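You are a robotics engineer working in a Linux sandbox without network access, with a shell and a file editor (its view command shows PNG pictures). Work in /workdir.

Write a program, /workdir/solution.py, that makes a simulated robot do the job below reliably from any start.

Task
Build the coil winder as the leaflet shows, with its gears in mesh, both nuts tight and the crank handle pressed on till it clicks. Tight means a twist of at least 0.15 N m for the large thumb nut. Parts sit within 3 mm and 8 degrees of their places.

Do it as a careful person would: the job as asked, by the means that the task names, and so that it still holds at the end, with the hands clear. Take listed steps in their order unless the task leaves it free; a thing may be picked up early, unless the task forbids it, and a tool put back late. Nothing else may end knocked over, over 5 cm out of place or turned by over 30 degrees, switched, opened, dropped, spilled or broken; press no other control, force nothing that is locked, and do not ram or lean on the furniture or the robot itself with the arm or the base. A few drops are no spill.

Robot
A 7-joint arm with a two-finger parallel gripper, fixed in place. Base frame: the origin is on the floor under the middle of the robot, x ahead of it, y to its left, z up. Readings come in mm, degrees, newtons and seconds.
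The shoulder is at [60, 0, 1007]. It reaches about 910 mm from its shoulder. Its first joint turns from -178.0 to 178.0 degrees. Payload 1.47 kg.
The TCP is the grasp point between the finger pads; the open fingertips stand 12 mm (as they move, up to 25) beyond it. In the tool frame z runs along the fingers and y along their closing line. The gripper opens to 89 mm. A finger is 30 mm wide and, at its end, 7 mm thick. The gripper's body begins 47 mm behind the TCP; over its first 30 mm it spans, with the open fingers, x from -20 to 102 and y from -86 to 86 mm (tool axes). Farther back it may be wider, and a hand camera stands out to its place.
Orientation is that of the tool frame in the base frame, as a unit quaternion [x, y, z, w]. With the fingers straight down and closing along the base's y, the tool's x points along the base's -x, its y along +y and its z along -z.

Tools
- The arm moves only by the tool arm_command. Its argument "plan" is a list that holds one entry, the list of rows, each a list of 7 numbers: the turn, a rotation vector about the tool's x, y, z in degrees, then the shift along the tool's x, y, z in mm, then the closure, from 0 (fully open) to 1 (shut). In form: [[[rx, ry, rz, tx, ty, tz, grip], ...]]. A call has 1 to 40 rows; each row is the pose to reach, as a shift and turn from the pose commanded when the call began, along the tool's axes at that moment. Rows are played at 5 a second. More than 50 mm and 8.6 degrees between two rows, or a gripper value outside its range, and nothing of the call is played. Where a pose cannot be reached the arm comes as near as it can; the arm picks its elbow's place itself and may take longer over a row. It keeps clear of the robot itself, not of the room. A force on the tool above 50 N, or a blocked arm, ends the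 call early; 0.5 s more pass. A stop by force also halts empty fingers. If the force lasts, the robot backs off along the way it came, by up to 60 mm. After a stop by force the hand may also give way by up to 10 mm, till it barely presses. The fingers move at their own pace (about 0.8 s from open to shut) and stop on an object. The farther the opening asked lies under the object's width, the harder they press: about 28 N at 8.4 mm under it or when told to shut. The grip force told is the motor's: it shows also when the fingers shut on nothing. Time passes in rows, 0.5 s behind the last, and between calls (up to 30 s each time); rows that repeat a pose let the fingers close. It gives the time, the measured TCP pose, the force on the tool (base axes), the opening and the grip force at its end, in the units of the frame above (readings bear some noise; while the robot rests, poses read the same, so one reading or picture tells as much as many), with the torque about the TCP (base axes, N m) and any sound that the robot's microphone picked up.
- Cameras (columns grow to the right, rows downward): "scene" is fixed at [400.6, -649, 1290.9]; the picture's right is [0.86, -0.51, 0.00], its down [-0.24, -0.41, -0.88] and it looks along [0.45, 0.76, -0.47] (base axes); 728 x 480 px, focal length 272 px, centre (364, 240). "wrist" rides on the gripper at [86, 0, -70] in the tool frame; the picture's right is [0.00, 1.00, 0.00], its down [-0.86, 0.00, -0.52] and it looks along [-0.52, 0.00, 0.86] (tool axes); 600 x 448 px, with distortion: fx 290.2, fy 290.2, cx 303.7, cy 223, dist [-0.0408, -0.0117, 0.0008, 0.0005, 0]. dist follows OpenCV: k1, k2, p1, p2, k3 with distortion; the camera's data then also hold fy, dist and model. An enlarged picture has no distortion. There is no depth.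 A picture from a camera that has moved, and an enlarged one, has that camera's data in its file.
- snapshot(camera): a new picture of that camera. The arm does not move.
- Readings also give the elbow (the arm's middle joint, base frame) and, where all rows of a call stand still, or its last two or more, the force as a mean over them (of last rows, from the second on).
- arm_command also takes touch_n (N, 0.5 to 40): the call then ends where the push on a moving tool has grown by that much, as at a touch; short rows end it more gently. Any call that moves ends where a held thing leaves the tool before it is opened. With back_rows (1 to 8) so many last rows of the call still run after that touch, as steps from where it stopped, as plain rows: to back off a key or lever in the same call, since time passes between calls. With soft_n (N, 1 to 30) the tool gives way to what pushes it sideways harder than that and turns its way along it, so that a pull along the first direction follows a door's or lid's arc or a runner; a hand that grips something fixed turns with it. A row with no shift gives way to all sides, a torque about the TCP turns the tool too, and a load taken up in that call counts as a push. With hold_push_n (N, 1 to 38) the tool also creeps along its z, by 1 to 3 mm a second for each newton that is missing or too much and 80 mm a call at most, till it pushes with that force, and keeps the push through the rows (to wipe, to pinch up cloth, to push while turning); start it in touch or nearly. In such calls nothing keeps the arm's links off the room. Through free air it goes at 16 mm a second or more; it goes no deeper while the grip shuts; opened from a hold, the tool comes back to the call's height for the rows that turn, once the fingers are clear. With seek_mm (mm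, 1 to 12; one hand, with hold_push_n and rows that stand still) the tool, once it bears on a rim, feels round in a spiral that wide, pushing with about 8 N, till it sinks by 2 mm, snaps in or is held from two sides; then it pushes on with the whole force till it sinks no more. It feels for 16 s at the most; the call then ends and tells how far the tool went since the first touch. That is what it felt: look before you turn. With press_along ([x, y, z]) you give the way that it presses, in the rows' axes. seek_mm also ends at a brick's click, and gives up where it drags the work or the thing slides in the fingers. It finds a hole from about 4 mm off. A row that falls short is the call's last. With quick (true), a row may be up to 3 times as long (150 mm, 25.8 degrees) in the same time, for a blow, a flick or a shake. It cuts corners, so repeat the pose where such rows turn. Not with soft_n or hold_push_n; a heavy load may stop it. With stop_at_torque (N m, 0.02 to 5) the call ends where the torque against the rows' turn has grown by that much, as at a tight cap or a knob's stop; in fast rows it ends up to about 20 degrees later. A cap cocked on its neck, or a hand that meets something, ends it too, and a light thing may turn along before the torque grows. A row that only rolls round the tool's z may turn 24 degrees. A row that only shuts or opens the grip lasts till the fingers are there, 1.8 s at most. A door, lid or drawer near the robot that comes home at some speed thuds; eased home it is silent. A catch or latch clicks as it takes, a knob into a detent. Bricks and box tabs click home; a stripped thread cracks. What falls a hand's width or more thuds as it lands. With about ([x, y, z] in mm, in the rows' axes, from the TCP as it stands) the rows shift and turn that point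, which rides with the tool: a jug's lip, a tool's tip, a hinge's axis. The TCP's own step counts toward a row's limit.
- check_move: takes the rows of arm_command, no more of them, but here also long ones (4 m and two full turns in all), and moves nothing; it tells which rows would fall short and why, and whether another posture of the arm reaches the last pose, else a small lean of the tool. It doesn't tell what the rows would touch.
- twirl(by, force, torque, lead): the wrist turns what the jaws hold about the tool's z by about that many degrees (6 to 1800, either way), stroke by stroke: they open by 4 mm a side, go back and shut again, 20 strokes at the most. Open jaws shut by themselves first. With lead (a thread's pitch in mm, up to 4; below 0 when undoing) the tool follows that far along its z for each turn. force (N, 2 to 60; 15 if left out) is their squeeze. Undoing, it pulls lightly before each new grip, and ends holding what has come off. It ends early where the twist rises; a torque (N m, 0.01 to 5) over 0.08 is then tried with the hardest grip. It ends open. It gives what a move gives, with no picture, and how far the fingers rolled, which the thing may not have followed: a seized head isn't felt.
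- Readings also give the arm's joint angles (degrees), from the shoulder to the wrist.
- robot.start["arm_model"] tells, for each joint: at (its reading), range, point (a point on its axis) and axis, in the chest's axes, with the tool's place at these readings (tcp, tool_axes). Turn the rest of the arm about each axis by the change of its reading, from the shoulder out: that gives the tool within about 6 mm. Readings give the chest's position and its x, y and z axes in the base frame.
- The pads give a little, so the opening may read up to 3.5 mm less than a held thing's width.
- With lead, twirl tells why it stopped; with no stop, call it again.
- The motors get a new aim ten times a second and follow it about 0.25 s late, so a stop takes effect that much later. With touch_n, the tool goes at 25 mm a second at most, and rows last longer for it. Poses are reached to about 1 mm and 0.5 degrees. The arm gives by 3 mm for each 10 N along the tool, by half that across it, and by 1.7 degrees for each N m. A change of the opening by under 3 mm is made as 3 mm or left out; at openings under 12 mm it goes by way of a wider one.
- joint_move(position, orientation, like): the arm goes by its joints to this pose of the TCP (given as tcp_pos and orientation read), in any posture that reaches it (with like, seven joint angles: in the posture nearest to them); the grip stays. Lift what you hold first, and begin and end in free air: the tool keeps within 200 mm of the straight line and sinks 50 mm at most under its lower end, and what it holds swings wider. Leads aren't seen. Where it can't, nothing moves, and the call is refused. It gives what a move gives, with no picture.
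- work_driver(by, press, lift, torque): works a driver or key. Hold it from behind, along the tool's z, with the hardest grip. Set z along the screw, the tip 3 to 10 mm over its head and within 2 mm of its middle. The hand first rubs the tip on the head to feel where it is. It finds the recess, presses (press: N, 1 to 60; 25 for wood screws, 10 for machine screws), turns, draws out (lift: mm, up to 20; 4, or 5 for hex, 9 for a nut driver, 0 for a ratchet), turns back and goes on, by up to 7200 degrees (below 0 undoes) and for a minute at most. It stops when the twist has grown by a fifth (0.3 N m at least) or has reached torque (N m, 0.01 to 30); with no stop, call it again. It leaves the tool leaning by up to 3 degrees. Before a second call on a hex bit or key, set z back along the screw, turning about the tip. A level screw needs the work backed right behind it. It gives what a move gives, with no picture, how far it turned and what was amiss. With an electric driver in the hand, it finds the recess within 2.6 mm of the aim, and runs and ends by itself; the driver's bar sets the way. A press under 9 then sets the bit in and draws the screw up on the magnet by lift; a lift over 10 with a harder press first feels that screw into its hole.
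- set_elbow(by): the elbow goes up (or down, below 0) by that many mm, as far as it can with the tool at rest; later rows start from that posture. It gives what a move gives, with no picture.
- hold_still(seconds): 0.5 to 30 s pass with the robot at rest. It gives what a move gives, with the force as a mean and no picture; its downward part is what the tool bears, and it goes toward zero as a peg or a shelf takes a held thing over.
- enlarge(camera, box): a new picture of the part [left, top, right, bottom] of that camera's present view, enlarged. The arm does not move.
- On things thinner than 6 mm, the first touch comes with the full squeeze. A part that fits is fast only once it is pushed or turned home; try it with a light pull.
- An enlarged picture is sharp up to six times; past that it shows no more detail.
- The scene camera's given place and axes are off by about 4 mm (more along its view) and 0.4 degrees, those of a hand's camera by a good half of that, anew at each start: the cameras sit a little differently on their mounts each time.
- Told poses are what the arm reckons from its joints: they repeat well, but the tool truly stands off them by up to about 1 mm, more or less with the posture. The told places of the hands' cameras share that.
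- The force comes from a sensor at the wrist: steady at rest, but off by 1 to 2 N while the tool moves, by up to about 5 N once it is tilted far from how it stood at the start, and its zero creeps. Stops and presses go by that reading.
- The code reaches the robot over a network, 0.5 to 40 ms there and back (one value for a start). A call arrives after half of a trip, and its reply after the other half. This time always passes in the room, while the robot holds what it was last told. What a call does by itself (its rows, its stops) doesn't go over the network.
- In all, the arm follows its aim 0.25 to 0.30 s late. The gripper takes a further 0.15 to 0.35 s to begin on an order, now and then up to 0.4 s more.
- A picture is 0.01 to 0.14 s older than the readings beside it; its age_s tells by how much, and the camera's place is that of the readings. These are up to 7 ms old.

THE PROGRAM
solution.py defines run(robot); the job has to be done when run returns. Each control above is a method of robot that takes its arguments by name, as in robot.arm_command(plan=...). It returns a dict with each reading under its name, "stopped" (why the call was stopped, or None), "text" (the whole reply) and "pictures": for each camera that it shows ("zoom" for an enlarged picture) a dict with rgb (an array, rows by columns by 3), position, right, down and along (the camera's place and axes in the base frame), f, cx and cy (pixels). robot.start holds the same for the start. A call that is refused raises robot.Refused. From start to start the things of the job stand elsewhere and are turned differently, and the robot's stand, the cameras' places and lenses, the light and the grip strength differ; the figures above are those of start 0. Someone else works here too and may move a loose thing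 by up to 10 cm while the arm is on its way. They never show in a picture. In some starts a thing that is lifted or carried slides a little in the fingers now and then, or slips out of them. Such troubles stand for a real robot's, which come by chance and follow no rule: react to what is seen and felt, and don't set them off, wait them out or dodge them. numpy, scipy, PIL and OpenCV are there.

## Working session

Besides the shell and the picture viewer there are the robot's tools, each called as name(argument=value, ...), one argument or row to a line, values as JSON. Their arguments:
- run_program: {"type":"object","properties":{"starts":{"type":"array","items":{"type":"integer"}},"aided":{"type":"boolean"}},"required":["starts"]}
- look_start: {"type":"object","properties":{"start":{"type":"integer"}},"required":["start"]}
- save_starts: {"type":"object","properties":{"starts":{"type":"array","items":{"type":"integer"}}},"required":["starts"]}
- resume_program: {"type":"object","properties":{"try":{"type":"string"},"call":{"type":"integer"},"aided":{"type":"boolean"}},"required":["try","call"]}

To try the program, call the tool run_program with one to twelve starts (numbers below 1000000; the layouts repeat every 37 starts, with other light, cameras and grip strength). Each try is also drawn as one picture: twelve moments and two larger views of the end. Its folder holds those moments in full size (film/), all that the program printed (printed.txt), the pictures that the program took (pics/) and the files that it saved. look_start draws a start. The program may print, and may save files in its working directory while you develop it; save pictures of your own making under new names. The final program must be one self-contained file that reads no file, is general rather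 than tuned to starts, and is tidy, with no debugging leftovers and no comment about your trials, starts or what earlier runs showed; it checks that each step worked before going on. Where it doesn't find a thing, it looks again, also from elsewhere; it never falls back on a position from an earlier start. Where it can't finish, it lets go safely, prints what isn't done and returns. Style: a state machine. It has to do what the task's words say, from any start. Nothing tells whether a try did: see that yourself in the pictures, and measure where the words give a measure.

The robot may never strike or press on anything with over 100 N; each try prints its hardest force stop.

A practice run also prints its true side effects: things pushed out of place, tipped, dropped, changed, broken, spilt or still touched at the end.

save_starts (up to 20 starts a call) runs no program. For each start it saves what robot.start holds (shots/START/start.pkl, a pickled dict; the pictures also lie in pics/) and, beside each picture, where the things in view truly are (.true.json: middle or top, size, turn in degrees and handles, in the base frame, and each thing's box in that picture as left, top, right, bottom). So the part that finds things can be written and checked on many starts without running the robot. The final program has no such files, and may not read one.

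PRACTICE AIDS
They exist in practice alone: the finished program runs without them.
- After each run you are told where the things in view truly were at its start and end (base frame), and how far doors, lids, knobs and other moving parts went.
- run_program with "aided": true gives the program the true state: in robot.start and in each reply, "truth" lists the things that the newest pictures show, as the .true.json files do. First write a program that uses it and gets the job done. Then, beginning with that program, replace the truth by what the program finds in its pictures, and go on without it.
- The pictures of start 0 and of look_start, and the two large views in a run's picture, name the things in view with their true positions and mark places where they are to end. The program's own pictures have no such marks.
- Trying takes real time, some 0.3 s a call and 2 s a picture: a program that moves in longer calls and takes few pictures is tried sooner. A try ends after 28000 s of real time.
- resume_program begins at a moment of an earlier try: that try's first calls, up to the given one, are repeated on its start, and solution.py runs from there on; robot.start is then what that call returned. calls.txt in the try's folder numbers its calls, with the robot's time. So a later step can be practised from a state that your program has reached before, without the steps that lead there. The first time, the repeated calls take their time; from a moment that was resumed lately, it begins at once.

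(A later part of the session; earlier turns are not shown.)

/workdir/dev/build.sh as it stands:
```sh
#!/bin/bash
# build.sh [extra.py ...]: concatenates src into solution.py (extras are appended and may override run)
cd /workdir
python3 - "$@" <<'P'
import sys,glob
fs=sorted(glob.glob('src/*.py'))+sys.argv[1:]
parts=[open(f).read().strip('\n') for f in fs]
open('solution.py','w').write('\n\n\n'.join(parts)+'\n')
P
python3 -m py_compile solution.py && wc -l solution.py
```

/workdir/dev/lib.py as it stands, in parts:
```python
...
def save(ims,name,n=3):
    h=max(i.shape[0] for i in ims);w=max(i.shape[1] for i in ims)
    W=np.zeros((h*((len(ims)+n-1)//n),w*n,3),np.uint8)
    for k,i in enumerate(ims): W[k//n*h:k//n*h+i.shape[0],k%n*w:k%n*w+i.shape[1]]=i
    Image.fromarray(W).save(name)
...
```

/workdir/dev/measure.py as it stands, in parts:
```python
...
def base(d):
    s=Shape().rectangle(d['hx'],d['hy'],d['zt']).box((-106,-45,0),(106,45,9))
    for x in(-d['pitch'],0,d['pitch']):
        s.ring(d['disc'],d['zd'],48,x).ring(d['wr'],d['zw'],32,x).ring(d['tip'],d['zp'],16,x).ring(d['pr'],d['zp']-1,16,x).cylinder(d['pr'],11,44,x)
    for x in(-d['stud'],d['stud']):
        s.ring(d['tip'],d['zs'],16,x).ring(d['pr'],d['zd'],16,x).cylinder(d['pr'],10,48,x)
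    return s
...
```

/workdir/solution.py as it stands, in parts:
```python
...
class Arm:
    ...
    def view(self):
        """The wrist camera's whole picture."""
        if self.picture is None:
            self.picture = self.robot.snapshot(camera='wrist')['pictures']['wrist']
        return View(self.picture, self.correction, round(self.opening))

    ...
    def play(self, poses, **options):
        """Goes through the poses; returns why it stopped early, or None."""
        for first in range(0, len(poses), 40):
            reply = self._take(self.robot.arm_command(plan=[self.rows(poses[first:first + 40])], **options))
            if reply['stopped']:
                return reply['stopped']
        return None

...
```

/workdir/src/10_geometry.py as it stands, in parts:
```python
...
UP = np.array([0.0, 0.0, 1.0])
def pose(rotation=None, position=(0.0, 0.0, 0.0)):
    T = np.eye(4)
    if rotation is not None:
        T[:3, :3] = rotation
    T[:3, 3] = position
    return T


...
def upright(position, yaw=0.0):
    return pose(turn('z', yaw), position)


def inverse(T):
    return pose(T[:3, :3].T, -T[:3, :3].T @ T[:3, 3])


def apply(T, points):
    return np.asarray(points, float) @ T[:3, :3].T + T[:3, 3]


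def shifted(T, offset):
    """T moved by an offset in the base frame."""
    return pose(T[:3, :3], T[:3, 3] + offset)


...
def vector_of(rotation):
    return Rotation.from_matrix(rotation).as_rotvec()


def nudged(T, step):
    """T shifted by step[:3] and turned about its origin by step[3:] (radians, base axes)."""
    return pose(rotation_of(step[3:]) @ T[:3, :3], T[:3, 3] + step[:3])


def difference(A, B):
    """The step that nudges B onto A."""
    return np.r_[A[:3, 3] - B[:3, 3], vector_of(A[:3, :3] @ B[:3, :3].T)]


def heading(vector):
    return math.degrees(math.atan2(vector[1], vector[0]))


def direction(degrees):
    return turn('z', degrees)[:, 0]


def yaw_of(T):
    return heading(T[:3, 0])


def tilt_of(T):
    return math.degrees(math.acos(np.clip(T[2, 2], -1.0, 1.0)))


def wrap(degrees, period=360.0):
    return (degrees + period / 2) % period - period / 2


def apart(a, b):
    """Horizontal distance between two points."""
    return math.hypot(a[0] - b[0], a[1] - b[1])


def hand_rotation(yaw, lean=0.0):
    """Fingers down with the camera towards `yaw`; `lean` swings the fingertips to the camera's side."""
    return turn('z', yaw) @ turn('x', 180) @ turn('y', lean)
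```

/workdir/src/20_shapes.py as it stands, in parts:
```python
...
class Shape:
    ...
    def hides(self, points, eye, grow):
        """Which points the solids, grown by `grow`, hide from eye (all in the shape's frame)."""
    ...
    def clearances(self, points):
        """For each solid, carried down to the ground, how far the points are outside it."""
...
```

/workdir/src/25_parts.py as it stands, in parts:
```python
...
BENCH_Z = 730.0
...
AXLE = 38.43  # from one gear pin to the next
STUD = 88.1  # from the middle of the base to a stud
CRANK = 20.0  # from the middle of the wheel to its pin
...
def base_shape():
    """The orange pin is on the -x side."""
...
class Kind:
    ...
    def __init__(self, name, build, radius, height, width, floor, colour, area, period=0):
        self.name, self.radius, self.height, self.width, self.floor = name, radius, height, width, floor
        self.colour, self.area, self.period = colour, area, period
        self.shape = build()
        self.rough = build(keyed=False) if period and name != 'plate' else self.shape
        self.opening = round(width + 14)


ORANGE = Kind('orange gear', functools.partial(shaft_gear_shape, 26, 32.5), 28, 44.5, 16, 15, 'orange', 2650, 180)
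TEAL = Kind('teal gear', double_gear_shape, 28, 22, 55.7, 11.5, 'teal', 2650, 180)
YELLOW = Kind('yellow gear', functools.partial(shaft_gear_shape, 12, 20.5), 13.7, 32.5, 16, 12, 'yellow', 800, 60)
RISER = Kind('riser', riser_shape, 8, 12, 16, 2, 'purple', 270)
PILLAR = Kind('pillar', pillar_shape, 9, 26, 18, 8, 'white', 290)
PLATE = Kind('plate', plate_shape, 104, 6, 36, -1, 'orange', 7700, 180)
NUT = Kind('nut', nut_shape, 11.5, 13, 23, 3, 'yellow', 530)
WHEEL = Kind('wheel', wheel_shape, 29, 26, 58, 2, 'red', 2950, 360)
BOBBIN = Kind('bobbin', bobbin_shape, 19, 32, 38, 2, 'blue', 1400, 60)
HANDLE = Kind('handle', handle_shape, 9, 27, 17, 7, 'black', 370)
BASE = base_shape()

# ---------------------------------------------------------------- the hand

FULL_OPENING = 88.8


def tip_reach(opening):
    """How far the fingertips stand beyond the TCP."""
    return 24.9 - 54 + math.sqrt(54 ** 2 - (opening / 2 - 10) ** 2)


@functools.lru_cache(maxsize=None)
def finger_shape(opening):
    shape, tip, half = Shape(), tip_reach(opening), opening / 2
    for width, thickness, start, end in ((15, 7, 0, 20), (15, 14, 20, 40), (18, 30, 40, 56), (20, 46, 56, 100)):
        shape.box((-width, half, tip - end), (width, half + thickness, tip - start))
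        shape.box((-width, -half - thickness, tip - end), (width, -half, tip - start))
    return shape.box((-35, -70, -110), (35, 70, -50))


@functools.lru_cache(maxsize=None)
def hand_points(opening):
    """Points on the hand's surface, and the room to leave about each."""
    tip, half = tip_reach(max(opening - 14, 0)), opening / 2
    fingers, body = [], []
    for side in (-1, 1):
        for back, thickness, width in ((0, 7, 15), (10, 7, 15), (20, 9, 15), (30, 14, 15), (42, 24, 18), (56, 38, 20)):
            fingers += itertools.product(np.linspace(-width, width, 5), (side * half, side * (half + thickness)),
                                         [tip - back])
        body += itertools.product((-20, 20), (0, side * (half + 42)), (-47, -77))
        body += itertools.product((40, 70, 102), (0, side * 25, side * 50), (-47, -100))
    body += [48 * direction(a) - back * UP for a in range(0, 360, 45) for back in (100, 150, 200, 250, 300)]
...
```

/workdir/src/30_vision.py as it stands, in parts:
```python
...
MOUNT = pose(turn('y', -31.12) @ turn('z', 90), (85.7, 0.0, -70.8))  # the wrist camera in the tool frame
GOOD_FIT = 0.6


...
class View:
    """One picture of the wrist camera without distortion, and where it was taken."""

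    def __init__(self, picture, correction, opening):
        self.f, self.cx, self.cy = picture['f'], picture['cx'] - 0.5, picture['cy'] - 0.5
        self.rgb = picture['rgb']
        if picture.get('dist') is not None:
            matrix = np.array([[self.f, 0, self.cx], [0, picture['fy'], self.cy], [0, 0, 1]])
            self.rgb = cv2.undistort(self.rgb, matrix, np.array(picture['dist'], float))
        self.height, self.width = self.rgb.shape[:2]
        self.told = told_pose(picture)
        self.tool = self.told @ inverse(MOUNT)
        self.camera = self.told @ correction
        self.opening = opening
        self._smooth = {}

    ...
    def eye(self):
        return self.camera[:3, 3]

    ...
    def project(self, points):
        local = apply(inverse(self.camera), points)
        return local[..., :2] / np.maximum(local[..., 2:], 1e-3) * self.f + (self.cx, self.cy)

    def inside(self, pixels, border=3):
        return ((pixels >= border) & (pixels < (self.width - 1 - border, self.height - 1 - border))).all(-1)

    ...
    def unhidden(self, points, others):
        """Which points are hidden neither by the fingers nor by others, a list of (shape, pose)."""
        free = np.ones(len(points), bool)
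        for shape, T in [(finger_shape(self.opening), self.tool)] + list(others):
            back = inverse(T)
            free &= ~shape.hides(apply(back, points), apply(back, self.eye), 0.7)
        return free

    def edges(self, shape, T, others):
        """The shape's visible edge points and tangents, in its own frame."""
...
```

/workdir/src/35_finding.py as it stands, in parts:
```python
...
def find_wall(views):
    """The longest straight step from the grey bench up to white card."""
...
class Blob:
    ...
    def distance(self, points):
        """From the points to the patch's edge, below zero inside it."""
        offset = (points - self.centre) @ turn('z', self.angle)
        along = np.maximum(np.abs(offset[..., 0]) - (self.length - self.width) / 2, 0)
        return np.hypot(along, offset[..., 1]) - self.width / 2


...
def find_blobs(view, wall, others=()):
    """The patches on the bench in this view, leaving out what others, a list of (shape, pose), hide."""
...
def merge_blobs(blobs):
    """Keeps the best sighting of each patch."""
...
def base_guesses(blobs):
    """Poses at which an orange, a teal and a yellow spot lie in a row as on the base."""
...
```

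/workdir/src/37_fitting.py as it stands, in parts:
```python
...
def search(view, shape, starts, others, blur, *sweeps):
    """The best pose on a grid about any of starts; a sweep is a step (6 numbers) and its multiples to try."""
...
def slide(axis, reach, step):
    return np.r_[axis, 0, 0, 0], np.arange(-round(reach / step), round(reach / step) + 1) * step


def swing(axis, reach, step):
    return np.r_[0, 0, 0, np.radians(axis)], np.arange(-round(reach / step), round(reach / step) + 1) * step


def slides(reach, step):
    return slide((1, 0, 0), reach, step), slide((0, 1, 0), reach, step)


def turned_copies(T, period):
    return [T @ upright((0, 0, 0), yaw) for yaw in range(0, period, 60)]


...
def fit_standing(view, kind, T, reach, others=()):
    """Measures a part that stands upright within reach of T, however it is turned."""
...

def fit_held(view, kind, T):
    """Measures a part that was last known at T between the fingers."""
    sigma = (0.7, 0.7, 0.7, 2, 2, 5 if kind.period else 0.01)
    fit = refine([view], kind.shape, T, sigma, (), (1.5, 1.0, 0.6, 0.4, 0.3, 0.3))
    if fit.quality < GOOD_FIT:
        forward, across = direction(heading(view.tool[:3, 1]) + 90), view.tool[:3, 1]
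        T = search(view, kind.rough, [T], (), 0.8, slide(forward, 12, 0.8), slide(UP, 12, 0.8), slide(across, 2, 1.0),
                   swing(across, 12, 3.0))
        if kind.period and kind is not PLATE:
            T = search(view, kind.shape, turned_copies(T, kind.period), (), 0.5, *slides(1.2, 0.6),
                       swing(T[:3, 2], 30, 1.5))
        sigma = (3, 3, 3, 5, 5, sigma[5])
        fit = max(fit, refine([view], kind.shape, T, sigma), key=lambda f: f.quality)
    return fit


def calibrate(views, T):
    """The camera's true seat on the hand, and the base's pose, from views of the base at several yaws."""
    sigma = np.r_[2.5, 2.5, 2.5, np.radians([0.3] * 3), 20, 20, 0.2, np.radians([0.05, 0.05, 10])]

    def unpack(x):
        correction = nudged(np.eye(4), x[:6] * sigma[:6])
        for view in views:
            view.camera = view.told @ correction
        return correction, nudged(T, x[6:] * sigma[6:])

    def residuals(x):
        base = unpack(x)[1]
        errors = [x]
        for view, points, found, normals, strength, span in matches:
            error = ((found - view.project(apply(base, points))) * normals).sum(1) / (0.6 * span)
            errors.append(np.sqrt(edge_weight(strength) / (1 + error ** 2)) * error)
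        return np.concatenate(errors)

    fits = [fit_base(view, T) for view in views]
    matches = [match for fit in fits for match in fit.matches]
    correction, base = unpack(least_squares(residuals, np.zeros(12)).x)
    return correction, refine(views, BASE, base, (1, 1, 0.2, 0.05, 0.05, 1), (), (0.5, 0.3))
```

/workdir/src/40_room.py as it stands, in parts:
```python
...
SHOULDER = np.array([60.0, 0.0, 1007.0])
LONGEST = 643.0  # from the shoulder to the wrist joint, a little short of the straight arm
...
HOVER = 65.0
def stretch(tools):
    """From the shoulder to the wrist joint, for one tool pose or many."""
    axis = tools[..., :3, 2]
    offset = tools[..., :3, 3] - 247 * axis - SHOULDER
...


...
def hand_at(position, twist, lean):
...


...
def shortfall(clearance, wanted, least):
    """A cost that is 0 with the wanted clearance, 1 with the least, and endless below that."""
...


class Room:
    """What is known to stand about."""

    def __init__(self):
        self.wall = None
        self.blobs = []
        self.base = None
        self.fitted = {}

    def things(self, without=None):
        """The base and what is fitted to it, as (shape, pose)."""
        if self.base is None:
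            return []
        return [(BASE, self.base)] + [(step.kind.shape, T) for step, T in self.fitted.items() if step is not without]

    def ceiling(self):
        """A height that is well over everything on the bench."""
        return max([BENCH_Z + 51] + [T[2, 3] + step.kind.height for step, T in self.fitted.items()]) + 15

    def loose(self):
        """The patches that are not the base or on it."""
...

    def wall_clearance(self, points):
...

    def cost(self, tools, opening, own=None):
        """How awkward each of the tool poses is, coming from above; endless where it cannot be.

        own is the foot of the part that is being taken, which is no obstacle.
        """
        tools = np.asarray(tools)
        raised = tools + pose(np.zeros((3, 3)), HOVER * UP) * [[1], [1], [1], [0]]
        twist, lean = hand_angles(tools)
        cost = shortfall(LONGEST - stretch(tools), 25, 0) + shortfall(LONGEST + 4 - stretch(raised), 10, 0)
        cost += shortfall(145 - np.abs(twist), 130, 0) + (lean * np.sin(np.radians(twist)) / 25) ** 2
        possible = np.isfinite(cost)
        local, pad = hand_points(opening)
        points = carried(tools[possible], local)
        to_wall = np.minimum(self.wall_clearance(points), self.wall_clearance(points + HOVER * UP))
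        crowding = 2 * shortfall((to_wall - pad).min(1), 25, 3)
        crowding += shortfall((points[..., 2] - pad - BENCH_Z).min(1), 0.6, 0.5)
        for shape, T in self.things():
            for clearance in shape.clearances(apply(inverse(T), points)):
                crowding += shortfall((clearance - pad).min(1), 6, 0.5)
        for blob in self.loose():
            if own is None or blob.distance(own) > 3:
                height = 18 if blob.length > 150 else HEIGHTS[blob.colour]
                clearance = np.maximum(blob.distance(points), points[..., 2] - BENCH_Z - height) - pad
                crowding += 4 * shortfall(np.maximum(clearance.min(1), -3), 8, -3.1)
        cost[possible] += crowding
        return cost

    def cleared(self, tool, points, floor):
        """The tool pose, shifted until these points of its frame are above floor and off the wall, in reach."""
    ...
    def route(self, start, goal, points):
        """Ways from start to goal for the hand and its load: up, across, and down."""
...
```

View /tmp/a.png

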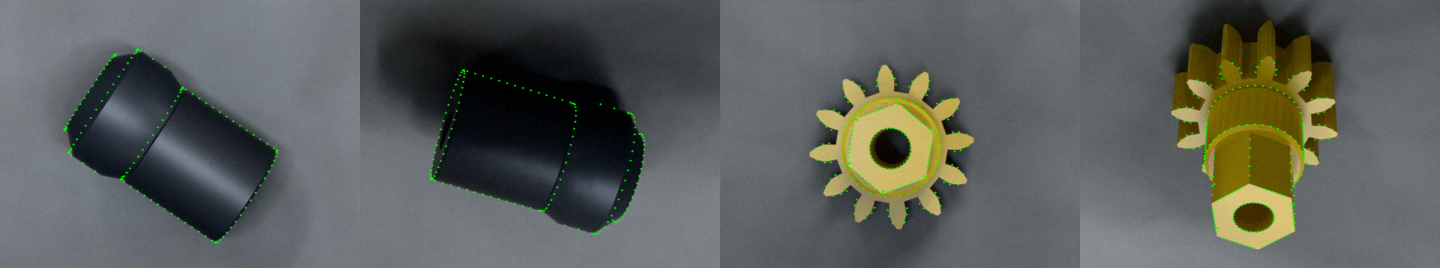

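```bash
cd /workdir
python3 - <<'E'
p='src/25_parts.py'; s=open(p).read()
s=s.replace('''        self.opening = round(width + 14)
''','''        self.opening = round(width + 14)
        if name == 'plate':
            self.hull = np.array(list(itertools.product((-102, 102), (-18, 18), (0, height))), float)
            self.spots = [((x, 0, height), 36) for x in (-63, 63)]
        else:
            self.hull = np.array([radius * direction(a) + z * UP for a in range(0, 360, 45) for z in (0, height)])
            self.spots = [((0, 0, height / 2), math.hypot(radius, height / 2) + 3)]
''')
s=s.replace('''BASE = base_shape()
''','''BASE = base_shape()


class Step:
    """A part and its place: x along the base, the height of its seat and of the tip that it goes over.

    mate is the step whose part it has to be turned to suit.
    """

    def __init__(self, name, kind, x, seat, tip, mate=None):
        self.name, self.kind, self.x, self.seat, self.tip, self.mate = name, kind, x, seat, tip, mate


CRANK_GEAR = Step('the orange gear on its pin', ORANGE, -AXLE, 13, 45.8)
DOUBLE_GEAR = Step('the teal gear on the middle pin', TEAL, 0, 13, 45.8, CRANK_GEAR)
SPINDLE_GEAR = Step('the yellow gear on the riser', YELLOW, AXLE, 25, 45.8, DOUBLE_GEAR)
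HAND_WHEEL = Step('the wheel on the orange gear', WHEEL, -AXLE, 45.5, 57.5, CRANK_GEAR)
STEPS = [
    CRANK_GEAR,
    Step('the riser on the yellow pin', RISER, AXLE, 13, 45.8),
    DOUBLE_GEAR,
    SPINDLE_GEAR,
    Step('the pillar at the orange end', PILLAR, -STUD, 12, 50.7),
    Step('the pillar at the yellow end', PILLAR, STUD, 12, 50.7),
    Step('the top plate', PLATE, 0, 38, 57.5),
    Step('the nut at the orange end', NUT, -STUD, 44, 50.7),
    Step('the nut at the yellow end', NUT, STUD, 44, 50.7),
    HAND_WHEEL,
    Step('the bobbin on the yellow gear', BOBBIN, AXLE, 45.5, 57.5, SPINDLE_GEAR),
    Step('the handle on the wheel', HANDLE, -AXLE, 57.5, 71.5, HAND_WHEEL),
]
''')
open(p,'w').write(s)

p='src/40_room.py'; s=open(p).read()
s=s.replace('''        return [(BASE, self.base)] + [(step.kind.shape, T) for step, T in self.fitted.items() if step is not without]
''','''        return [(BASE, self.base)] + [(step.kind.shape, self.base @ T)
                                      for step, T in self.fitted.items() if step is not without]
''')
s=s.replace("return max([BENCH_Z + 51] + [T[2, 3] + step.kind.height for step, T in self.fitted.items()]) + 15","return BENCH_Z + 15 + max([51] + [T[2, 3] + step.kind.height for step, T in self.fitted.items()])")
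s=s.replace('''    """What is known to stand about."""
''','''    """What is known to stand about; fitted holds each fitted part's pose on the base."""
''')
s=s.replace('''        raised = tools + pose(np.zeros((3, 3)), HOVER * UP) * [[1], [1], [1], [0]]
''','''        raised = pose(None, HOVER * UP) @ tools
''')
s+='''
    def seats(self, step):
        """The poses in which the step's part fits at its place, and a cost for each."""
        kind, foot = step.kind, np.array([step.x, 0.0, step.seat])
        mate = self.fitted.get(step.mate)
        if kind is PLATE:
            yaws = np.array([0.0, 180.0])
        elif kind in (TEAL, YELLOW):
            yaws = np.arange(0, 360, 30.0) - yaw_of(mate) * 26 / 12
        elif kind in (WHEEL, BOBBIN):
            yaws = np.arange(0, 360, 60.0) + yaw_of(mate)
        else:
            yaws = np.arange(0, 360, 10.0)
        if kind is HANDLE:
            foot = apply(mate, (CRANK, 0, 12))
        unlike_leaflet = {ORANGE: 0.3 * (yaws % 60 > 0), WHEEL: np.abs(wrap(yaws - 180)) / 100}.get(kind, 0 * yaws)
        return np.array([self.base @ upright(foot, yaw) for yaw in yaws]), unlike_leaflet
'''
open(p,'w').write(s)

p='src/37_fitting.py'; s=open(p).read()
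a=s.index('def fit_held('); b=s.index('def calibrate(')
s=s[:a]+'''def fit_held(views, kind, T):
    """Measures a part that was last known at T between the fingers."""
    sigma = (0.7, 0.7, 0.7, 2, 2, 5 if kind.period else 0.01)
    fit = refine(views, kind.shape, T, sigma, (), (1.5, 1.0, 0.6, 0.4, 0.3, 0.3))
    if fit.quality < kind.good:
        view, across = views[0], views[0].tool[:3, 1]
        T = search(view, kind.rough, [T], (), 0.8, slide(np.cross(UP, across), 12, 0.8), slide(UP, 12, 0.8),
                   slide(across, 1, 1.0), swing(across, 12, 3.0))
        if kind.period and kind is not PLATE:
            T = search(view, kind.shape, turned_copies(T, kind.period), (), 0.5, *slides(1.2, 0.6),
                       swing(T[:3, 2], 30, 1.5))
        fit = max(fit, refine(views, kind.shape, T, (3, 3, 3, 5, 5, sigma[5])), key=lambda f: f.quality)
    return fit


'''+s[b:]
open(p,'w').write(s)
p='src/30_vision.py'; s=open(p).read()
s=s.replace("GOOD_FIT = 0.6\n",""); open(p,'w').write(s)
p='src/25_parts.py'; s=open(p).read()
s=s.replace("        self.opening = round(width + 14)\n","        self.opening = round(width + 14)\n        self.good = 0.35 if colour == 'black' else 0.5\n"); open(p,'w').write(s)
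E
cat > src/45_grasps.py <<'E'
# ---------------------------------------------------------------- choosing grasps

YAWS = np.arange(0, 360, 10.0)


class Grasp:
    """A tool pose at which to take a part; with a spot, it is set down there to be taken anew."""

    def __init__(self, cost, tool=None, spot=None):
        self.cost, self.tool, self.spot = cost, tool, spot


def standing_hold(kind, lean, along=0.0):
    """The tool's pose on a standing part that has the camera on its +x side."""
    rotation = hand_rotation(0, lean)
    height = kind.floor + 8 * math.cos(math.radians(lean)) + 15 * abs(math.sin(math.radians(lean)))
    return pose(rotation, (along, 0, height) - rotation @ (0, 0, tip_reach(kind.width) - 8))


def around(foot, yaws):
    return np.array([upright(foot, yaw) for yaw in yaws])


def standing_grasps(room, kind, T, leans):
    """For each way to hold the part standing at T: the hold, the tool poses and their costs."""
    yaws = yaw_of(T) + (np.array([0, 180]) if kind is PLATE else YAWS)
    for lean, along in itertools.product(leans, (0, -8, 8, -16, 16) if kind is PLATE else (0,)):
        hold = standing_hold(kind, lean, along)
        tools = around(T[:3, 3], yaws) @ hold
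        yield hold, tools, room.cost(tools, kind.opening, T[:3, 3]) + (lean / 12) ** 2 + (along / 16) ** 2


def direct_grasp(room, step, T):
    """The best grasp of the part standing at T with which it can also be put in its place."""
    kind, best = step.kind, Grasp(np.inf)
    seats, seat_costs = room.seats(step)
    foot, turns = seats[0, :3, 3], np.array([yaw_of(seat) - yaw_of(T) for seat in seats])
    for hold, tools, costs in standing_grasps(room, kind, T, (0, 4, 8, 12, 16, 20, -5, -10, -15)):
        if costs.min() >= best.cost:
            continue
        at_place = room.cost(around(foot, np.arange(0, 360, 5.0)) @ hold, kind.opening - 5)
        for tool, cost in zip(tools, costs):
            yaws = heading(tool[:3, 1]) + 90 + turns
            cost += (at_place[np.round(yaws / 5).astype(int) % 72] + seat_costs).min()
            if cost < best.cost:
                best = Grasp(cost, tool)
    return best


def free_spots(room, kind, T):
    """Clear places on the bench, between the part at T and the base, with a cost for each."""
    sideways = np.cross(UP, room.wall.normal)
    ends = sorted([T[:3, 3] @ sideways, room.base[:3, 3] @ sideways])
    spots = np.array([(room.wall.distance - gap) * room.wall.normal + s * sideways + BENCH_Z * UP
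                      for gap in range(90, 300, 20) for s in np.arange(ends[0] - 60, ends[1] + 61, 20)])
    clearance = np.min([next(BASE.clearances(apply(inverse(room.base), spots)))] +
                       [blob.distance(spots) for blob in room.loose() if blob.distance(T[:3, 3]) > 3], axis=0)
    radius = np.linalg.norm(spots[:, :2] - SHOULDER[:2], axis=1)
    costs = shortfall(clearance - kind.width / 2, 45, 15) + shortfall(715 - radius, 40, 0)
    costs += shortfall(radius, 520, 380) + shortfall(room.wall.gap(spots), 140, 60)
    costs += np.linalg.norm(spots - T[:3, 3], axis=1) / 300
    order = np.argsort(costs)[:12]
    return [(spots[k], costs[k]) for k in order if np.isfinite(costs[k])]


def fetching_grasp(room, kind, T):
    """The best grasp of the part standing at T with which it can be set down within easy reach."""
    best, spots = Grasp(np.inf), free_spots(room, kind, T)
    for hold, tools, costs in standing_grasps(room, kind, T, (0, 10, 20, 25, 30, 35, 40, 45, -10, -20)):
        for spot, cost in spots:
            if costs.min() + cost < best.cost:
                cost += costs.min() + room.cost(around(spot, YAWS) @ hold, kind.opening, T[:3, 3]).min()
                if cost < best.cost:
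                    best = Grasp(cost, tools[costs.argmin()], spot)
    return best
E
cat > src/50_arm.py <<'E'
# ---------------------------------------------------------------- the arm


class Setback(Exception):
    """A step did not work out."""


def resampled(poses, mm, degrees, eased=True):
    """Poses along the way through the given ones (without the first), at most mm and degrees apart."""
    steps = [difference(b, a) for a, b in zip(poses, poses[1:])]
    lengths = [max(np.linalg.norm(s[:3]) / mm, math.degrees(np.linalg.norm(s[3:])) / degrees, 1e-6) for s in steps]
    marks = np.r_[0, np.cumsum(lengths)]
    count = math.ceil(marks[-1] * (1.3 if eased else 1.0))
    shares = np.arange(1, count + 1) / count
    if eased:
        shares = (shares + (1 - np.cos(np.pi * shares)) / 2) / 2
    places = np.minimum(np.interp(shares * marks[-1], marks, np.arange(len(marks))), len(steps) - 1e-9)
    return [nudged(poses[int(place)], steps[int(place)] * (place % 1)) for place in places]


class Arm:
    """Moves the hand and takes pictures, in terms of poses in the base frame."""

    def __init__(self, robot):
        self.robot = robot
        self.correction = np.eye(4)
        self.grip = 1 - robot.start['gripper_width'] / FULL_OPENING
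        self.lens = None
        self._take(robot.start)

    def _take(self, reply):
        self.reply = reply
        self.opening = float(reply['gripper_width'])
        self.tool = pose(Rotation.from_quat(reply['orientation']).as_matrix(), reply['tcp_pos'])
        return reply

    @property
    def force(self):
        return np.array(self.reply.get('mean force', self.reply['force']), float)

    @property
    def clicked(self):
        return 'click' in self.reply['text']

    def view(self):
        """The wrist camera's whole picture."""
        self.lens = View(self.robot.snapshot(camera='wrist')['pictures']['wrist'], self.correction, round(self.opening))
        return self.lens

    def zoom(self, centre, radius):
        """An enlarged picture of the ball of this radius about centre."""
        lens = self.lens or self.view()
        x, y, depth = apply(inverse(self.tool @ MOUNT @ self.correction), centre)
        scale, size = lens.f / max(depth, 30.0), np.array([lens.width, lens.height], float)
        half = np.minimum(np.array([1.34, 1.0]) * max(37.0, radius * scale), size / 2)
        middle = np.clip((lens.cx + x * scale, lens.cy + y * scale), half, size - half)
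        box = [int(round(v)) for v in np.r_[middle - half, middle + half]]
        picture = self.robot.enlarge(camera='wrist', box=box)['pictures']['zoom']
        return View(picture, self.correction, round(self.opening))

    def zooms(self, kind, T):
        return [self.zoom(apply(T, centre), radius) for centre, radius in kind.spots]

    def rows(self, poses):
        steps = [inverse(self.tool) @ T for T in poses]
        grip = float(np.clip(self.grip, 0, 1))
        return [[*np.degrees(vector_of(S[:3, :3])).tolist(), *S[:3, 3].tolist(), grip] for S in steps]

    def play(self, poses, **options):
        """Goes through the poses; returns why it stopped early, or None."""
        for first in range(0, len(poses), 40):
            reply = self._take(self.robot.arm_command(plan=[self.rows(poses[first:first + 40])], **options))
            if reply['stopped']:
                return reply['stopped']
        return None

    def follow(self, *ways, mm=30.0, degrees=6.0):
        """Goes through free air along each of the ways, a list of poses, slowing down between them."""
        poses, start = [], self.tool
        for way in ways:
            poses += resampled([start] + list(way), mm, degrees)
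            start = way[-1]
        stopped = self.play(poses)
        if stopped:
            raise Setback(f'the arm stopped on its way: {stopped}')

    def move(self, *goals, **options):
        self.follow(*([goal] for goal in goals), **options)

    def rise(self, height):
        self.move(shifted(self.tool, height * UP), mm=15.0)

    def settle(self, goal, mm=0.2, degrees=0.15):
        """Moves to goal and takes out what is left of the error."""
        for _ in range(4):
            error = difference(goal, self.tool)
            if np.linalg.norm(error[:3]) < mm and math.degrees(np.linalg.norm(error[3:])) < degrees:
                return
            self.move(goal, mm=15.0)

    def feel(self, goal, newtons, mm):
        """Goes towards goal by mm a row until it touches something; returns whether it did."""
        return self.play(resampled([self.tool, goal], mm, 2.0, eased=False), touch_n=newtons) is not None

    def open_to(self, opening):
        self.grip = 1 - min(opening, FULL_OPENING) / FULL_OPENING
        self.play([self.tool] * 2)

    def shut(self):
        self.grip = 1.0
        self.play([self.tool] * 2)

    def jump(self, goal, like):
        """Goes by the joints, to the posture nearest to like."""
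        self._take(self.robot.joint_move(position=goal[:3, 3].tolist(), like=[float(a) for a in like],
                                         orientation=Rotation.from_matrix(goal[:3, :3]).as_quat().tolist()))
E
cat > src/60_job.py <<'E'
# ---------------------------------------------------------------- the job

SURVEY = ((470, -10, 15), (470, 35, 15), (470, 80, 15), (660, 88, 20), (660, 58, 20), (660, 25, 20), (660, -10, 20))


def survey_pose(radius, azimuth, lean):
    return hand_at(SHOULDER + radius * direction(azimuth) + 38 * UP, 0, lean)


class Job:
    """A state machine: each state is a method that returns the next one, or None at the end."""

    def __init__(self, robot):
        self.arm, self.room = Arm(robot), Room()
        self.step = None
        self.part = None  # the pose of the step's part on the bench
        self.grasp = None
        self.held = None  # the pose of the step's part in the tool frame
        self.rejected = []
        self.sightings = []

    # ------------------------------------------------------------ helpers

    def go(self, goal):
        """Travels over the things on the bench to goal."""
        points = hand_points(round(self.arm.opening))[0]
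        if self.held is not None:
            points = np.r_[points, apply(self.held, self.step.kind.hull)]
        self.arm.follow(*self.room.route(self.arm.tool, goal, points))

    def glance(self):
        """Looks at the bench, and renews the patches that are in good view."""
        room, view = self.room, self.arm.view()
        others = room.things() + ([] if self.held is None else [(self.step.kind.shape, self.arm.tool @ self.held)])

        def in_view(blob):
            rim = blob.centre + np.array([(blob.length / 2 + 8) * direction(a) for a in range(0, 360, 45)])
            near = apart(blob.centre, view.eye) < 1.3 * (view.eye[2] - BENCH_Z)
            return near and view.inside(view.project(rim)).all() and view.unhidden(rim, others).all()

        room.blobs = merge_blobs([b for b in room.blobs if not in_view(b)] + find_blobs(view, room.wall, others))
        return view

    def candidates(self):
        """The patches that may be the step's part, the likeliest first."""
        kind = self.step.kind

        def unlikeness(blob):
            size = math.log(blob.area / kind.area)
            return 2 * abs(size) + apart(blob.centre, self.room.base[:3, 3]) / 400

        blobs = [b for b in self.room.loose() if b.colour == kind.colour and 0.2 < b.area / kind.area < 2.5
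                 and all(k is not kind or apart(b.centre, place) > 15 for k, place in self.rejected)]
        return sorted(blobs, key=unlikeness)

    def plan(self, T):
        grasp = direct_grasp(self.room, self.step, T)
        if grasp.cost > 12:
            grasp = min(grasp, fetching_grasp(self.room, self.step.kind, T), key=lambda g: g.cost - 8 * (g.spot is None))
        return grasp

    def measure_held(self):
        arm, kind = self.arm, self.step.kind
        T = arm.tool @ self.held
        fit = fit_held(arm.zooms(kind, T), kind, T)
        if fit.quality < kind.good:
            raise Setback(f'the {kind.name} is not seen between the fingers')
        self.held = inverse(arm.tool) @ fit.T

    def best_tool(self, seats, costs):
        """The tool pose that puts the held part at the handiest of the seats."""
        tools = seats @ inverse(self.held)
        costs = costs + self.room.cost(tools, self.step.kind.opening - 5)
        if not np.isfinite(costs.min()):
            raise Setback(f'there is no way to put down the {self.step.kind.name} as it is held')
        return seats[costs.argmin()]

    # ------------------------------------------------------------ states

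    def survey(self):
        """Looks over the whole bench from high up."""
        arm, room = self.arm, self.room
        arm.move(shifted(arm.tool, (1090 - arm.tool[2, 3]) * UP))
        arm.jump(shifted(survey_pose(*SURVEY[0]), 45 * UP), (-10, 0, 0, 110, 0, 55, 0))
        views = []
        for place in SURVEY:
            arm.move(survey_pose(*place))
            views.append(arm.view())
        room.wall = room.wall or find_wall(views)
        room.blobs = merge_blobs([blob for view in views for blob in find_blobs(view, room.wall, room.things())])
        return self.find_base if room.base is None else self.locate

    def find_base(self):
        """Measures the base, and with it how the camera sits on the hand."""
        arm, room = self.arm, self.room
        for guess in base_guesses(room.blobs):
            middle = apply(guess, (0, 0, 20))
            tool = room.cleared(hand_at(middle + 90 * UP, 0, 0), np.array([135 * direction(a) for a in YAWS]), 0)
            over = max(0.0, stretch(tool) - LONGEST + 15)
            position = tool[:3, 3] - over * direction(heading(middle - SHOULDER))
            views = []
            for twist in (-110, 0, 110):
                self.go(hand_at(position, twist, 0))
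                arm.settle(hand_at(position, twist, 0))
                views.append(arm.zoom(middle, 65))
            correction, fit = calibrate(views, guess)
            if fit.quality > 0.6:
                arm.correction, room.base = correction, upright(fit.T[:3, 3], yaw_of(fit.T))
                self.home = room.base
                return self.next_step
        raise Setback('the base is not found')

    def next_step(self):
        self.step = next((step for step in STEPS if step not in self.room.fitted), None)
        return self.locate if self.step else None

    def locate(self):
        """Goes over the likeliest patch and measures the part there."""
        arm, room, kind = self.arm, self.room, self.step.kind
        blobs = self.candidates()
        if not blobs:
            raise Setback(f'the {kind.name} is not found')
        blob = blobs[0]
        guess = upright(blob.centre + (12 if kind is PLATE else 0) * UP, blob.angle)
        grasp = self.plan(guess)
        if grasp.tool is None:
            self.rejected.append((kind, blob.centre))
            return self.locate
        self.go(shifted(grasp.tool, HOVER * UP))
        view = self.glance()
        blob = min(self.candidates(), key=lambda b: apart(b.centre, guess[:3, 3]), default=None)
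        if blob is None or apart(blob.centre, guess[:3, 3]) > 30:
            return self.locate
        if blob.doubt < 2 and kind is not PLATE:
            guess = upright(blob.centre, blob.angle)
        if kind is not PLATE:
            view = arm.zoom(apply(guess, kind.spots[0][0]), kind.spots[0][1] + 8)
        fit = fit_standing(view, kind, guess, 20 if kind is PLATE else 10, room.things())
        if fit.quality < kind.good:
            self.rejected.append((kind, blob.centre))
            return self.locate
        self.part, self.sightings = fit.T, [view]
        self.grasp = self.plan(self.part)
        return self.pick

    def pick(self):
        """Takes the part and lifts it."""
        arm, kind, tool = self.arm, self.step.kind, self.grasp.tool
        arm.grip = 1 - kind.opening / FULL_OPENING
        self.go(shifted(tool, HOVER * UP))
        if arm.feel(tool, 6, 5.0):
            raise Setback(f'the fingers met something on their way to the {kind.name}')
        arm.settle(tool, 0.4, 0.3)
        sigma = (1, 1, 1, 0.01, 0.01, 2 if kind.period else 0.01)
        fit = refine(arm.zooms(kind, self.part), kind.shape, self.part, sigma, (), (1.5, 1.0, 0.5, 0.3, 0.3))
        if fit.quality < kind.good:
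            raise Setback(f'the {kind.name} is no longer there')
        arm.shut()
        if not -4.5 < arm.opening - kind.width < 2:
            raise Setback(f'the fingers did not close on the {kind.name}')
        self.held = inverse(arm.tool) @ fit.T
        self.held[1, 3] = 0.0
        self.room.blobs = [b for b in self.room.blobs if b.colour != kind.colour or b.distance(fit.T[:3, 3]) > 3]
        arm.rise(HOVER)
        self.measure_held()
        return self.aim if self.grasp.spot is None else self.set_down

    def set_down(self):
        """Stands the part on a free spot, to take it anew."""
        arm, kind = self.arm, self.step.kind
        seat = self.best_tool(around(self.grasp.spot, YAWS), 0)
        self.go(shifted(seat @ inverse(self.held), HOVER * UP))
        self.measure_held()
        tool = seat @ inverse(self.held)
        if not arm.feel(shifted(tool, 3 * UP), 5, 5.0):
            arm.feel(shifted(tool, -3 * UP), 2, 0.8)
        arm.open_to(kind.opening)
        self.held = None
        arm.rise(HOVER)
        self.glance()
        return self.locate

    def lookout(self, tool):
        """A pose near the tool pose for putting in, from which the held part does not hide its place."""
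        room, step = self.room, self.step
        seat = tool @ self.held
        probes = apply(seat, [(x, y, z) for x in (-12, 0, 12) for y in (-12, 0, 12) for z in (0, step.tip - step.seat)])
        raised = shifted(tool, (room.ceiling() - seat[2, 3]) * UP)
        best = []
        for reach, angle in itertools.product((25, 40, 55, 70), range(0, 360, 30)):
            T = shifted(raised, reach * direction(angle))
            local = apply(inverse(T), probes)
            hidden = finger_shape(round(self.arm.opening)).hides(local, MOUNT[:3, 3], 1.0)
            hidden |= step.kind.shape.hides(apply(inverse(self.held), local), apply(inverse(self.held), MOUNT[:3, 3]), 1.0)
            local = apply(inverse(MOUNT), local)
            hidden |= (np.abs(local[:, :2] / local[:, 2:]) > (0.95, 0.7)).any(1)
            points = np.r_[hand_points(round(self.arm.opening))[0], apply(self.held, step.kind.hull)]
            if stretch(T) < LONGEST + 4 and room.wall_clearance(apply(T, points)).min() > 10:
                best.append((10 * hidden.mean() + apart(apply(T, MOUNT[:3, 3]), seat[:3, 3]) / 80 + reach / 100, T))
        return min(best, key=lambda b: b[0])[1] if best else raised

    def measure_place(self):
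        """Measures anew what the held part is to go on, and how its mate is turned."""
        arm, room, step = self.arm, self.room, self.step
        load = [(step.kind.shape, arm.tool @ self.held)]
        if step.kind not in (WHEEL, BOBBIN, HANDLE):
            places = (-STUD, 0, STUD) if step.kind is PLATE else (step.x,)
            views = [arm.zoom(apply(room.base, (x, 0, (step.seat + step.tip) / 2)), 28) for x in places]
            fit = refine(views, BASE, self.home, (1, 1, 0.2, 0.01, 0.01, 0.3 if step.kind is PLATE else 0.05),
                         room.things()[1:] + load, (1.5, 1.0, 0.6, 0.4, 0.3, 0.3))
            if fit.quality < 0.4:
                raise Setback('the base is not seen where it was')
            room.base = fit.T
        if step.mate:
            kind, T = step.mate.kind, room.base @ room.fitted[step.mate]
            others = room.things(step.mate) + load
            view = arm.zooms(kind, T)[0]
            T = search(view, kind.shape, turned_copies(T, kind.period), others, 0.5, *slides(1.2, 0.6), swing(UP, 30, 1.5))
            fit = refine([view], kind.shape, T, (1, 1, 0.2, 0.01, 0.01, 3), others, (0.8, 0.5, 0.3, 0.3))
            if fit.quality < 0.4:
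                raise Setback(f'the {kind.name} is not seen in its place')
            if step.kind in (WHEEL, BOBBIN, HANDLE):
                room.base = shifted(room.base, fit.T[:3, 3] - apply(room.base, room.fitted[step.mate][:3, 3]))
            room.fitted[step.mate] = upright(room.fitted[step.mate][:3, 3], yaw_of(inverse(room.base) @ fit.T))

    def aim(self):
        """Brings the part to just over its place."""
        arm, room, step = self.arm, self.room, self.step
        seat = self.best_tool(*room.seats(step))
        lookout = self.lookout(seat @ inverse(self.held))
        self.go(lookout)
        arm.settle(lookout, 0.5, 0.3)
        self.measure_held()
        self.measure_place()
        seats = room.seats(step)[0]
        self.seat = min(seats, key=lambda T: abs(wrap(yaw_of(T) - yaw_of(seat))))
        tool = self.seat @ inverse(self.held)
        arm.move(shifted(tool, (arm.tool[2, 3] - tool[2, 3]) * UP), shifted(tool, (step.tip - step.seat + 6) * UP))
        self.measure_held()
        arm.settle(shifted(self.seat @ inverse(self.held), (step.tip - step.seat + 2) * UP))
        return self.insert

    def insert(self):
        arm, step = self.arm, self.step
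        tool = self.seat @ inverse(self.held)
        arm.feel(shifted(tool, -2 * UP), 5, 1.5)
        left = arm.tool[2, 3] - tool[2, 3]
        if left > 1.5:
            raise Setback(f'the {step.kind.name} stops {left:.1f} mm over its seat')
        return self.release

    def release(self):
        arm, room, step = self.arm, self.room, self.step
        arm.open_to(step.kind.opening - 5)
        self.held = None
        room.fitted[step] = inverse(room.base) @ self.seat
        arm.rise(45)
        return self.check

    def check(self):
        arm, room, step = self.arm, self.room, self.step
        kind, T = step.kind, room.base @ room.fitted[step]
        fit = refine(arm.zooms(kind, T), kind.shape, T, (1, 1, 2, 0.01, 0.01, 3 if kind.period else 0.01),
                     room.things(step), (1.5, 1.0, 0.6, 0.4, 0.3, 0.3))
        room.fitted[step] = upright(room.fitted[step][:3, 3], yaw_of(inverse(room.base) @ fit.T))
        return self.next_step


def run(robot):
    job = Job(robot)
    state = job.survey
    while state:
        state = state()
E
cat > dev/x_dev.py <<'E'
import pickle, base64, os, time, traceback
from PIL import Image
np.set_printoptions(precision=2, suppress=True, linewidth=200)
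class Counted:
    def __init__(s, robot): s._r = robot; s.n = 0; s.start = robot.start; s.Refused = robot.Refused; s.t = 0
    def __getattr__(s, name):
        f = getattr(s._r, name)
        def g(**k):
            s.n += 1; r = f(**k); s.t = r.get('time_s', s.t); s.last = r
            LOG.write(f"  #{s.n} {name} {({a: b for a, b in k.items() if a != 'plan'})} rows={len(k['plan'][0]) if 'plan' in k else ''} t={r.get('time_s')} p={r.get('tcp_pos')} F={r.get('force')} M={r.get('wrist_torque')} w={r.get('gripper_width')} q={r.get('joint angles')} stop={r.get('stopped')}\n")
            if name not in ('arm_command', 'snapshot', 'enlarge') or r.get('stopped') or 'sound' in r or 'heard' in r.get('text', ''): LOG.write('    TEXT ' + r['text'].replace('\n', ' | ')[:1500] + '\n')
            return r
        return g
LOG = None; JOB = None; SEEN = [0]
def say(*a):
    LOG.write(' '.join(str(x) for x in a) + '\n'); LOG.flush()
_refine = refine
def refine(views, shape, T, sigma, others=(), reaches=(2.5, 1.5, 0.9, 0.5, 0.3, 0.3)):
    fit = _refine(views, shape, T, sigma, others, reaches)
    import sys
    SEEN[0] += 1; who = sys._getframe(1).f_code.co_name
    d = difference(fit.T, T); d[3:] *= 57.3
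    say(f' fit{SEEN[0]:03d} {who} q={fit.quality:.2f} n={sum(len(m[1]) for m in fit.matches)} d={d} at={fit.T[:3, 3]} yaw={yaw_of(fit.T):.1f} tilt={tilt_of(fit.T):.1f}')
    ims = []
    for v in views:
        im = v.rgb.copy(); p, t = v.edges(shape, fit.T, others)
        for u in v.project(apply(fit.T, p)): cv2.circle(im, tuple(np.round(u * 16).astype(int)), 16, (0, 255, 0), -1, cv2.LINE_AA, 4)
        ims.append(im)
    h = max(i.shape[0] for i in ims)
    Image.fromarray(np.concatenate([np.pad(i, ((0, h - i.shape[0]), (0, 0), (0, 0))) for i in ims], 1)).save(f'fit{SEEN[0]:03d}_{who}.jpg', quality=88)
    return fit
KINDS = [ORANGE, TEAL, YELLOW, RISER, PILLAR, PLATE, NUT, WHEEL, BOBBIN, HANDLE]
def pack(o):
    if isinstance(o, Step): return ('@step', STEPS.index(o))
    if isinstance(o, Kind): return ('@kind', KINDS.index(o))
    if isinstance(o, View): return None
    if isinstance(o, np.ndarray): return ('@np', o.tolist())
    if isinstance(o, np.generic): return o.item()
    if isinstance(o, dict): return ('@dict', [(pack(k), pack(v)) for k, v in o.items()])
    if isinstance(o, (list, tuple, set)): return ('@' + type(o).__name__, [pack(x) for x in o])
    if type(o).__name__ in ('Room', 'Wall', 'Blob', 'Grasp'): return ('@obj', type(o).__name__, pack(o.__dict__))
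    return o
def unpack(o):
    if not isinstance(o, tuple): return o
    k = o[0]
    if k == '@step': return STEPS[o[1]]
    if k == '@kind': return KINDS[o[1]]
    if k == '@np': return np.array(o[1])
    if k == '@dict': return {unpack(a): unpack(b) for a, b in o[1]}
    if k == '@obj':
        x = globals()[o[1]].__new__(globals()[o[1]]); x.__dict__.update(unpack(o[2])); return x
    return {'@list': list, '@tuple': tuple, '@set': set}[k](unpack(x) for x in o[1])
RESUME = None; STOP = None
def begin(robot):
    global LOG, JOB
    LOG = open('log.txt', 'w'); r = Counted(robot); job = JOB = Job(r); state = job.survey
    if RESUME:
        s = pickle.loads(base64.b64decode(RESUME))
        job.__dict__.update(unpack(s['job'])); job.arm.correction = unpack(s['correction']); job.arm.grip = s['grip']; r.n = s['n']
        state = getattr(job, s['state'])
    return r, job, state
STATES = {}
def mark(r, job, state):
    say(f'== call {r.n} t={r.t} {state.__name__} {job.step.name if job.step else ""}')
    STATES[r.n] = dict(job=pack({k: v for k, v in job.__dict__.items() if k not in ('arm', 'robot')}), correction=pack(job.arm.correction), grip=job.arm.grip, n=r.n, state=state.__name__)
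def finish():
    pickle.dump(STATES, open('states.pkl', 'wb')); LOG.close()
def run(robot):
    r, job, state = begin(robot)
    try:
        while state and not (STOP and STOP(job, state)):
            mark(r, job, state); state = job.advance(state) if hasattr(job, 'advance') else state()
    except Exception as e:
        say(traceback.format_exc()); print('EXC', repr(e), 'call', r.n, job.step.name if job.step else '')
    finish()
E
cat > dev/resume.py <<'E'
# resume.py runfolder call [state] -> writes dev/x_resume.py
import sys,pickle,base64
s=pickle.load(open(f'/workdir/runs/{sys.argv[1]}/states.pkl','rb'))[int(sys.argv[2])]
if len(sys.argv)>3: s['state']=sys.argv[3]
open('/workdir/dev/x_resume.py','w').write('RESUME = %r\n'%base64.b64encode(pickle.dumps(s)).decode()); print(s['state'])
E
dev/build.sh dev/x_dev.py
```

```text
1474 solution.py
```

run_program(
  starts=[7],
)

```text
start 7: the program ran to its end; ended at 117 s after 82 calls; force stops 0; side effects: cw riser is still touched; picture: runs/009_start7/film.png
truly, at the start (base frame, mm): winder base middle [507.0, 275.0, 755.0], turned -97.0 degrees; orange crank gear middle [371.0, 387.0, 752.0], turned -103.0 degrees; teal double gear middle [462.0, 560.0, 741.0], turned -106.0 degrees; yellow spindle gear middle [474.0, 481.0, 746.0], turned 160.0 degrees; walnut top plate middle [526.0, 31.0, 745.0], turned -85.0 degrees; white pillar middle [537.0, 538.0, 743.0], turned 44.0 degrees; white pillar middle [565.0, 468.0, 743.0], turned -37.0 degrees; red hand wheel middle [343.0, 273.0, 743.0], turned 12.0 degrees; blue bobbin middle [482.0, -116.0, 746.0], turned 20.0 degrees; large thumb nut middle [455.0, 73.0, 737.0], turned 142.0 degrees; large thumb nut middle [367.0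, 165.0, 737.0], turned -63.0 degrees; black crank handle middle [408.0, 269.0, 739.0], turned 71.0 degrees
truly, at the end (base frame, mm): winder base middle [507.0, 275.0, 755.0], turned -97.0 degrees; orange crank gear middle [512.0, 313.0, 766.0], turned -97.0 degrees; purple riser middle [503.0, 237.0, 780.0], turned 41.0 degrees; walnut top plate middle [526.0, 31.0, 745.0], turned -85.0 degrees; white pillar middle [537.0, 538.0, 743.0], turned 44.0 degrees; white pillar middle [565.0, 468.0, 743.0], turned -37.0 degrees; red hand wheel middle [343.0, 273.0, 743.0], turned 12.0 degrees; blue bobbin middle [482.0, -116.0, 746.0], turned 20.0 degrees; large thumb nut middle [455.0, 73.0, 737.0], turned 142.0 degrees; large thumb nut middle [367.0, 165.0, 737.0], turned -63.0 degrees; black crank handle middle [408.0, 269.0, 739.0], turned 71.0 degrees; plate rest middle [526.0, 31.0, 736.0], turned -85.0 degrees; turntable leaflet middle [721.0, 65.0, 863.0], turned 90.0 degrees; winder leaflet middle [719.0, 490.0, 863.0], turned -90.0 degrees; skate bearing middle [930.0, 138.0, 751.0], turned 90.0 degrees
EXC Setback('the riser stops 30.8 mm over its seat') call 82 the riser on the yellow pin
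```

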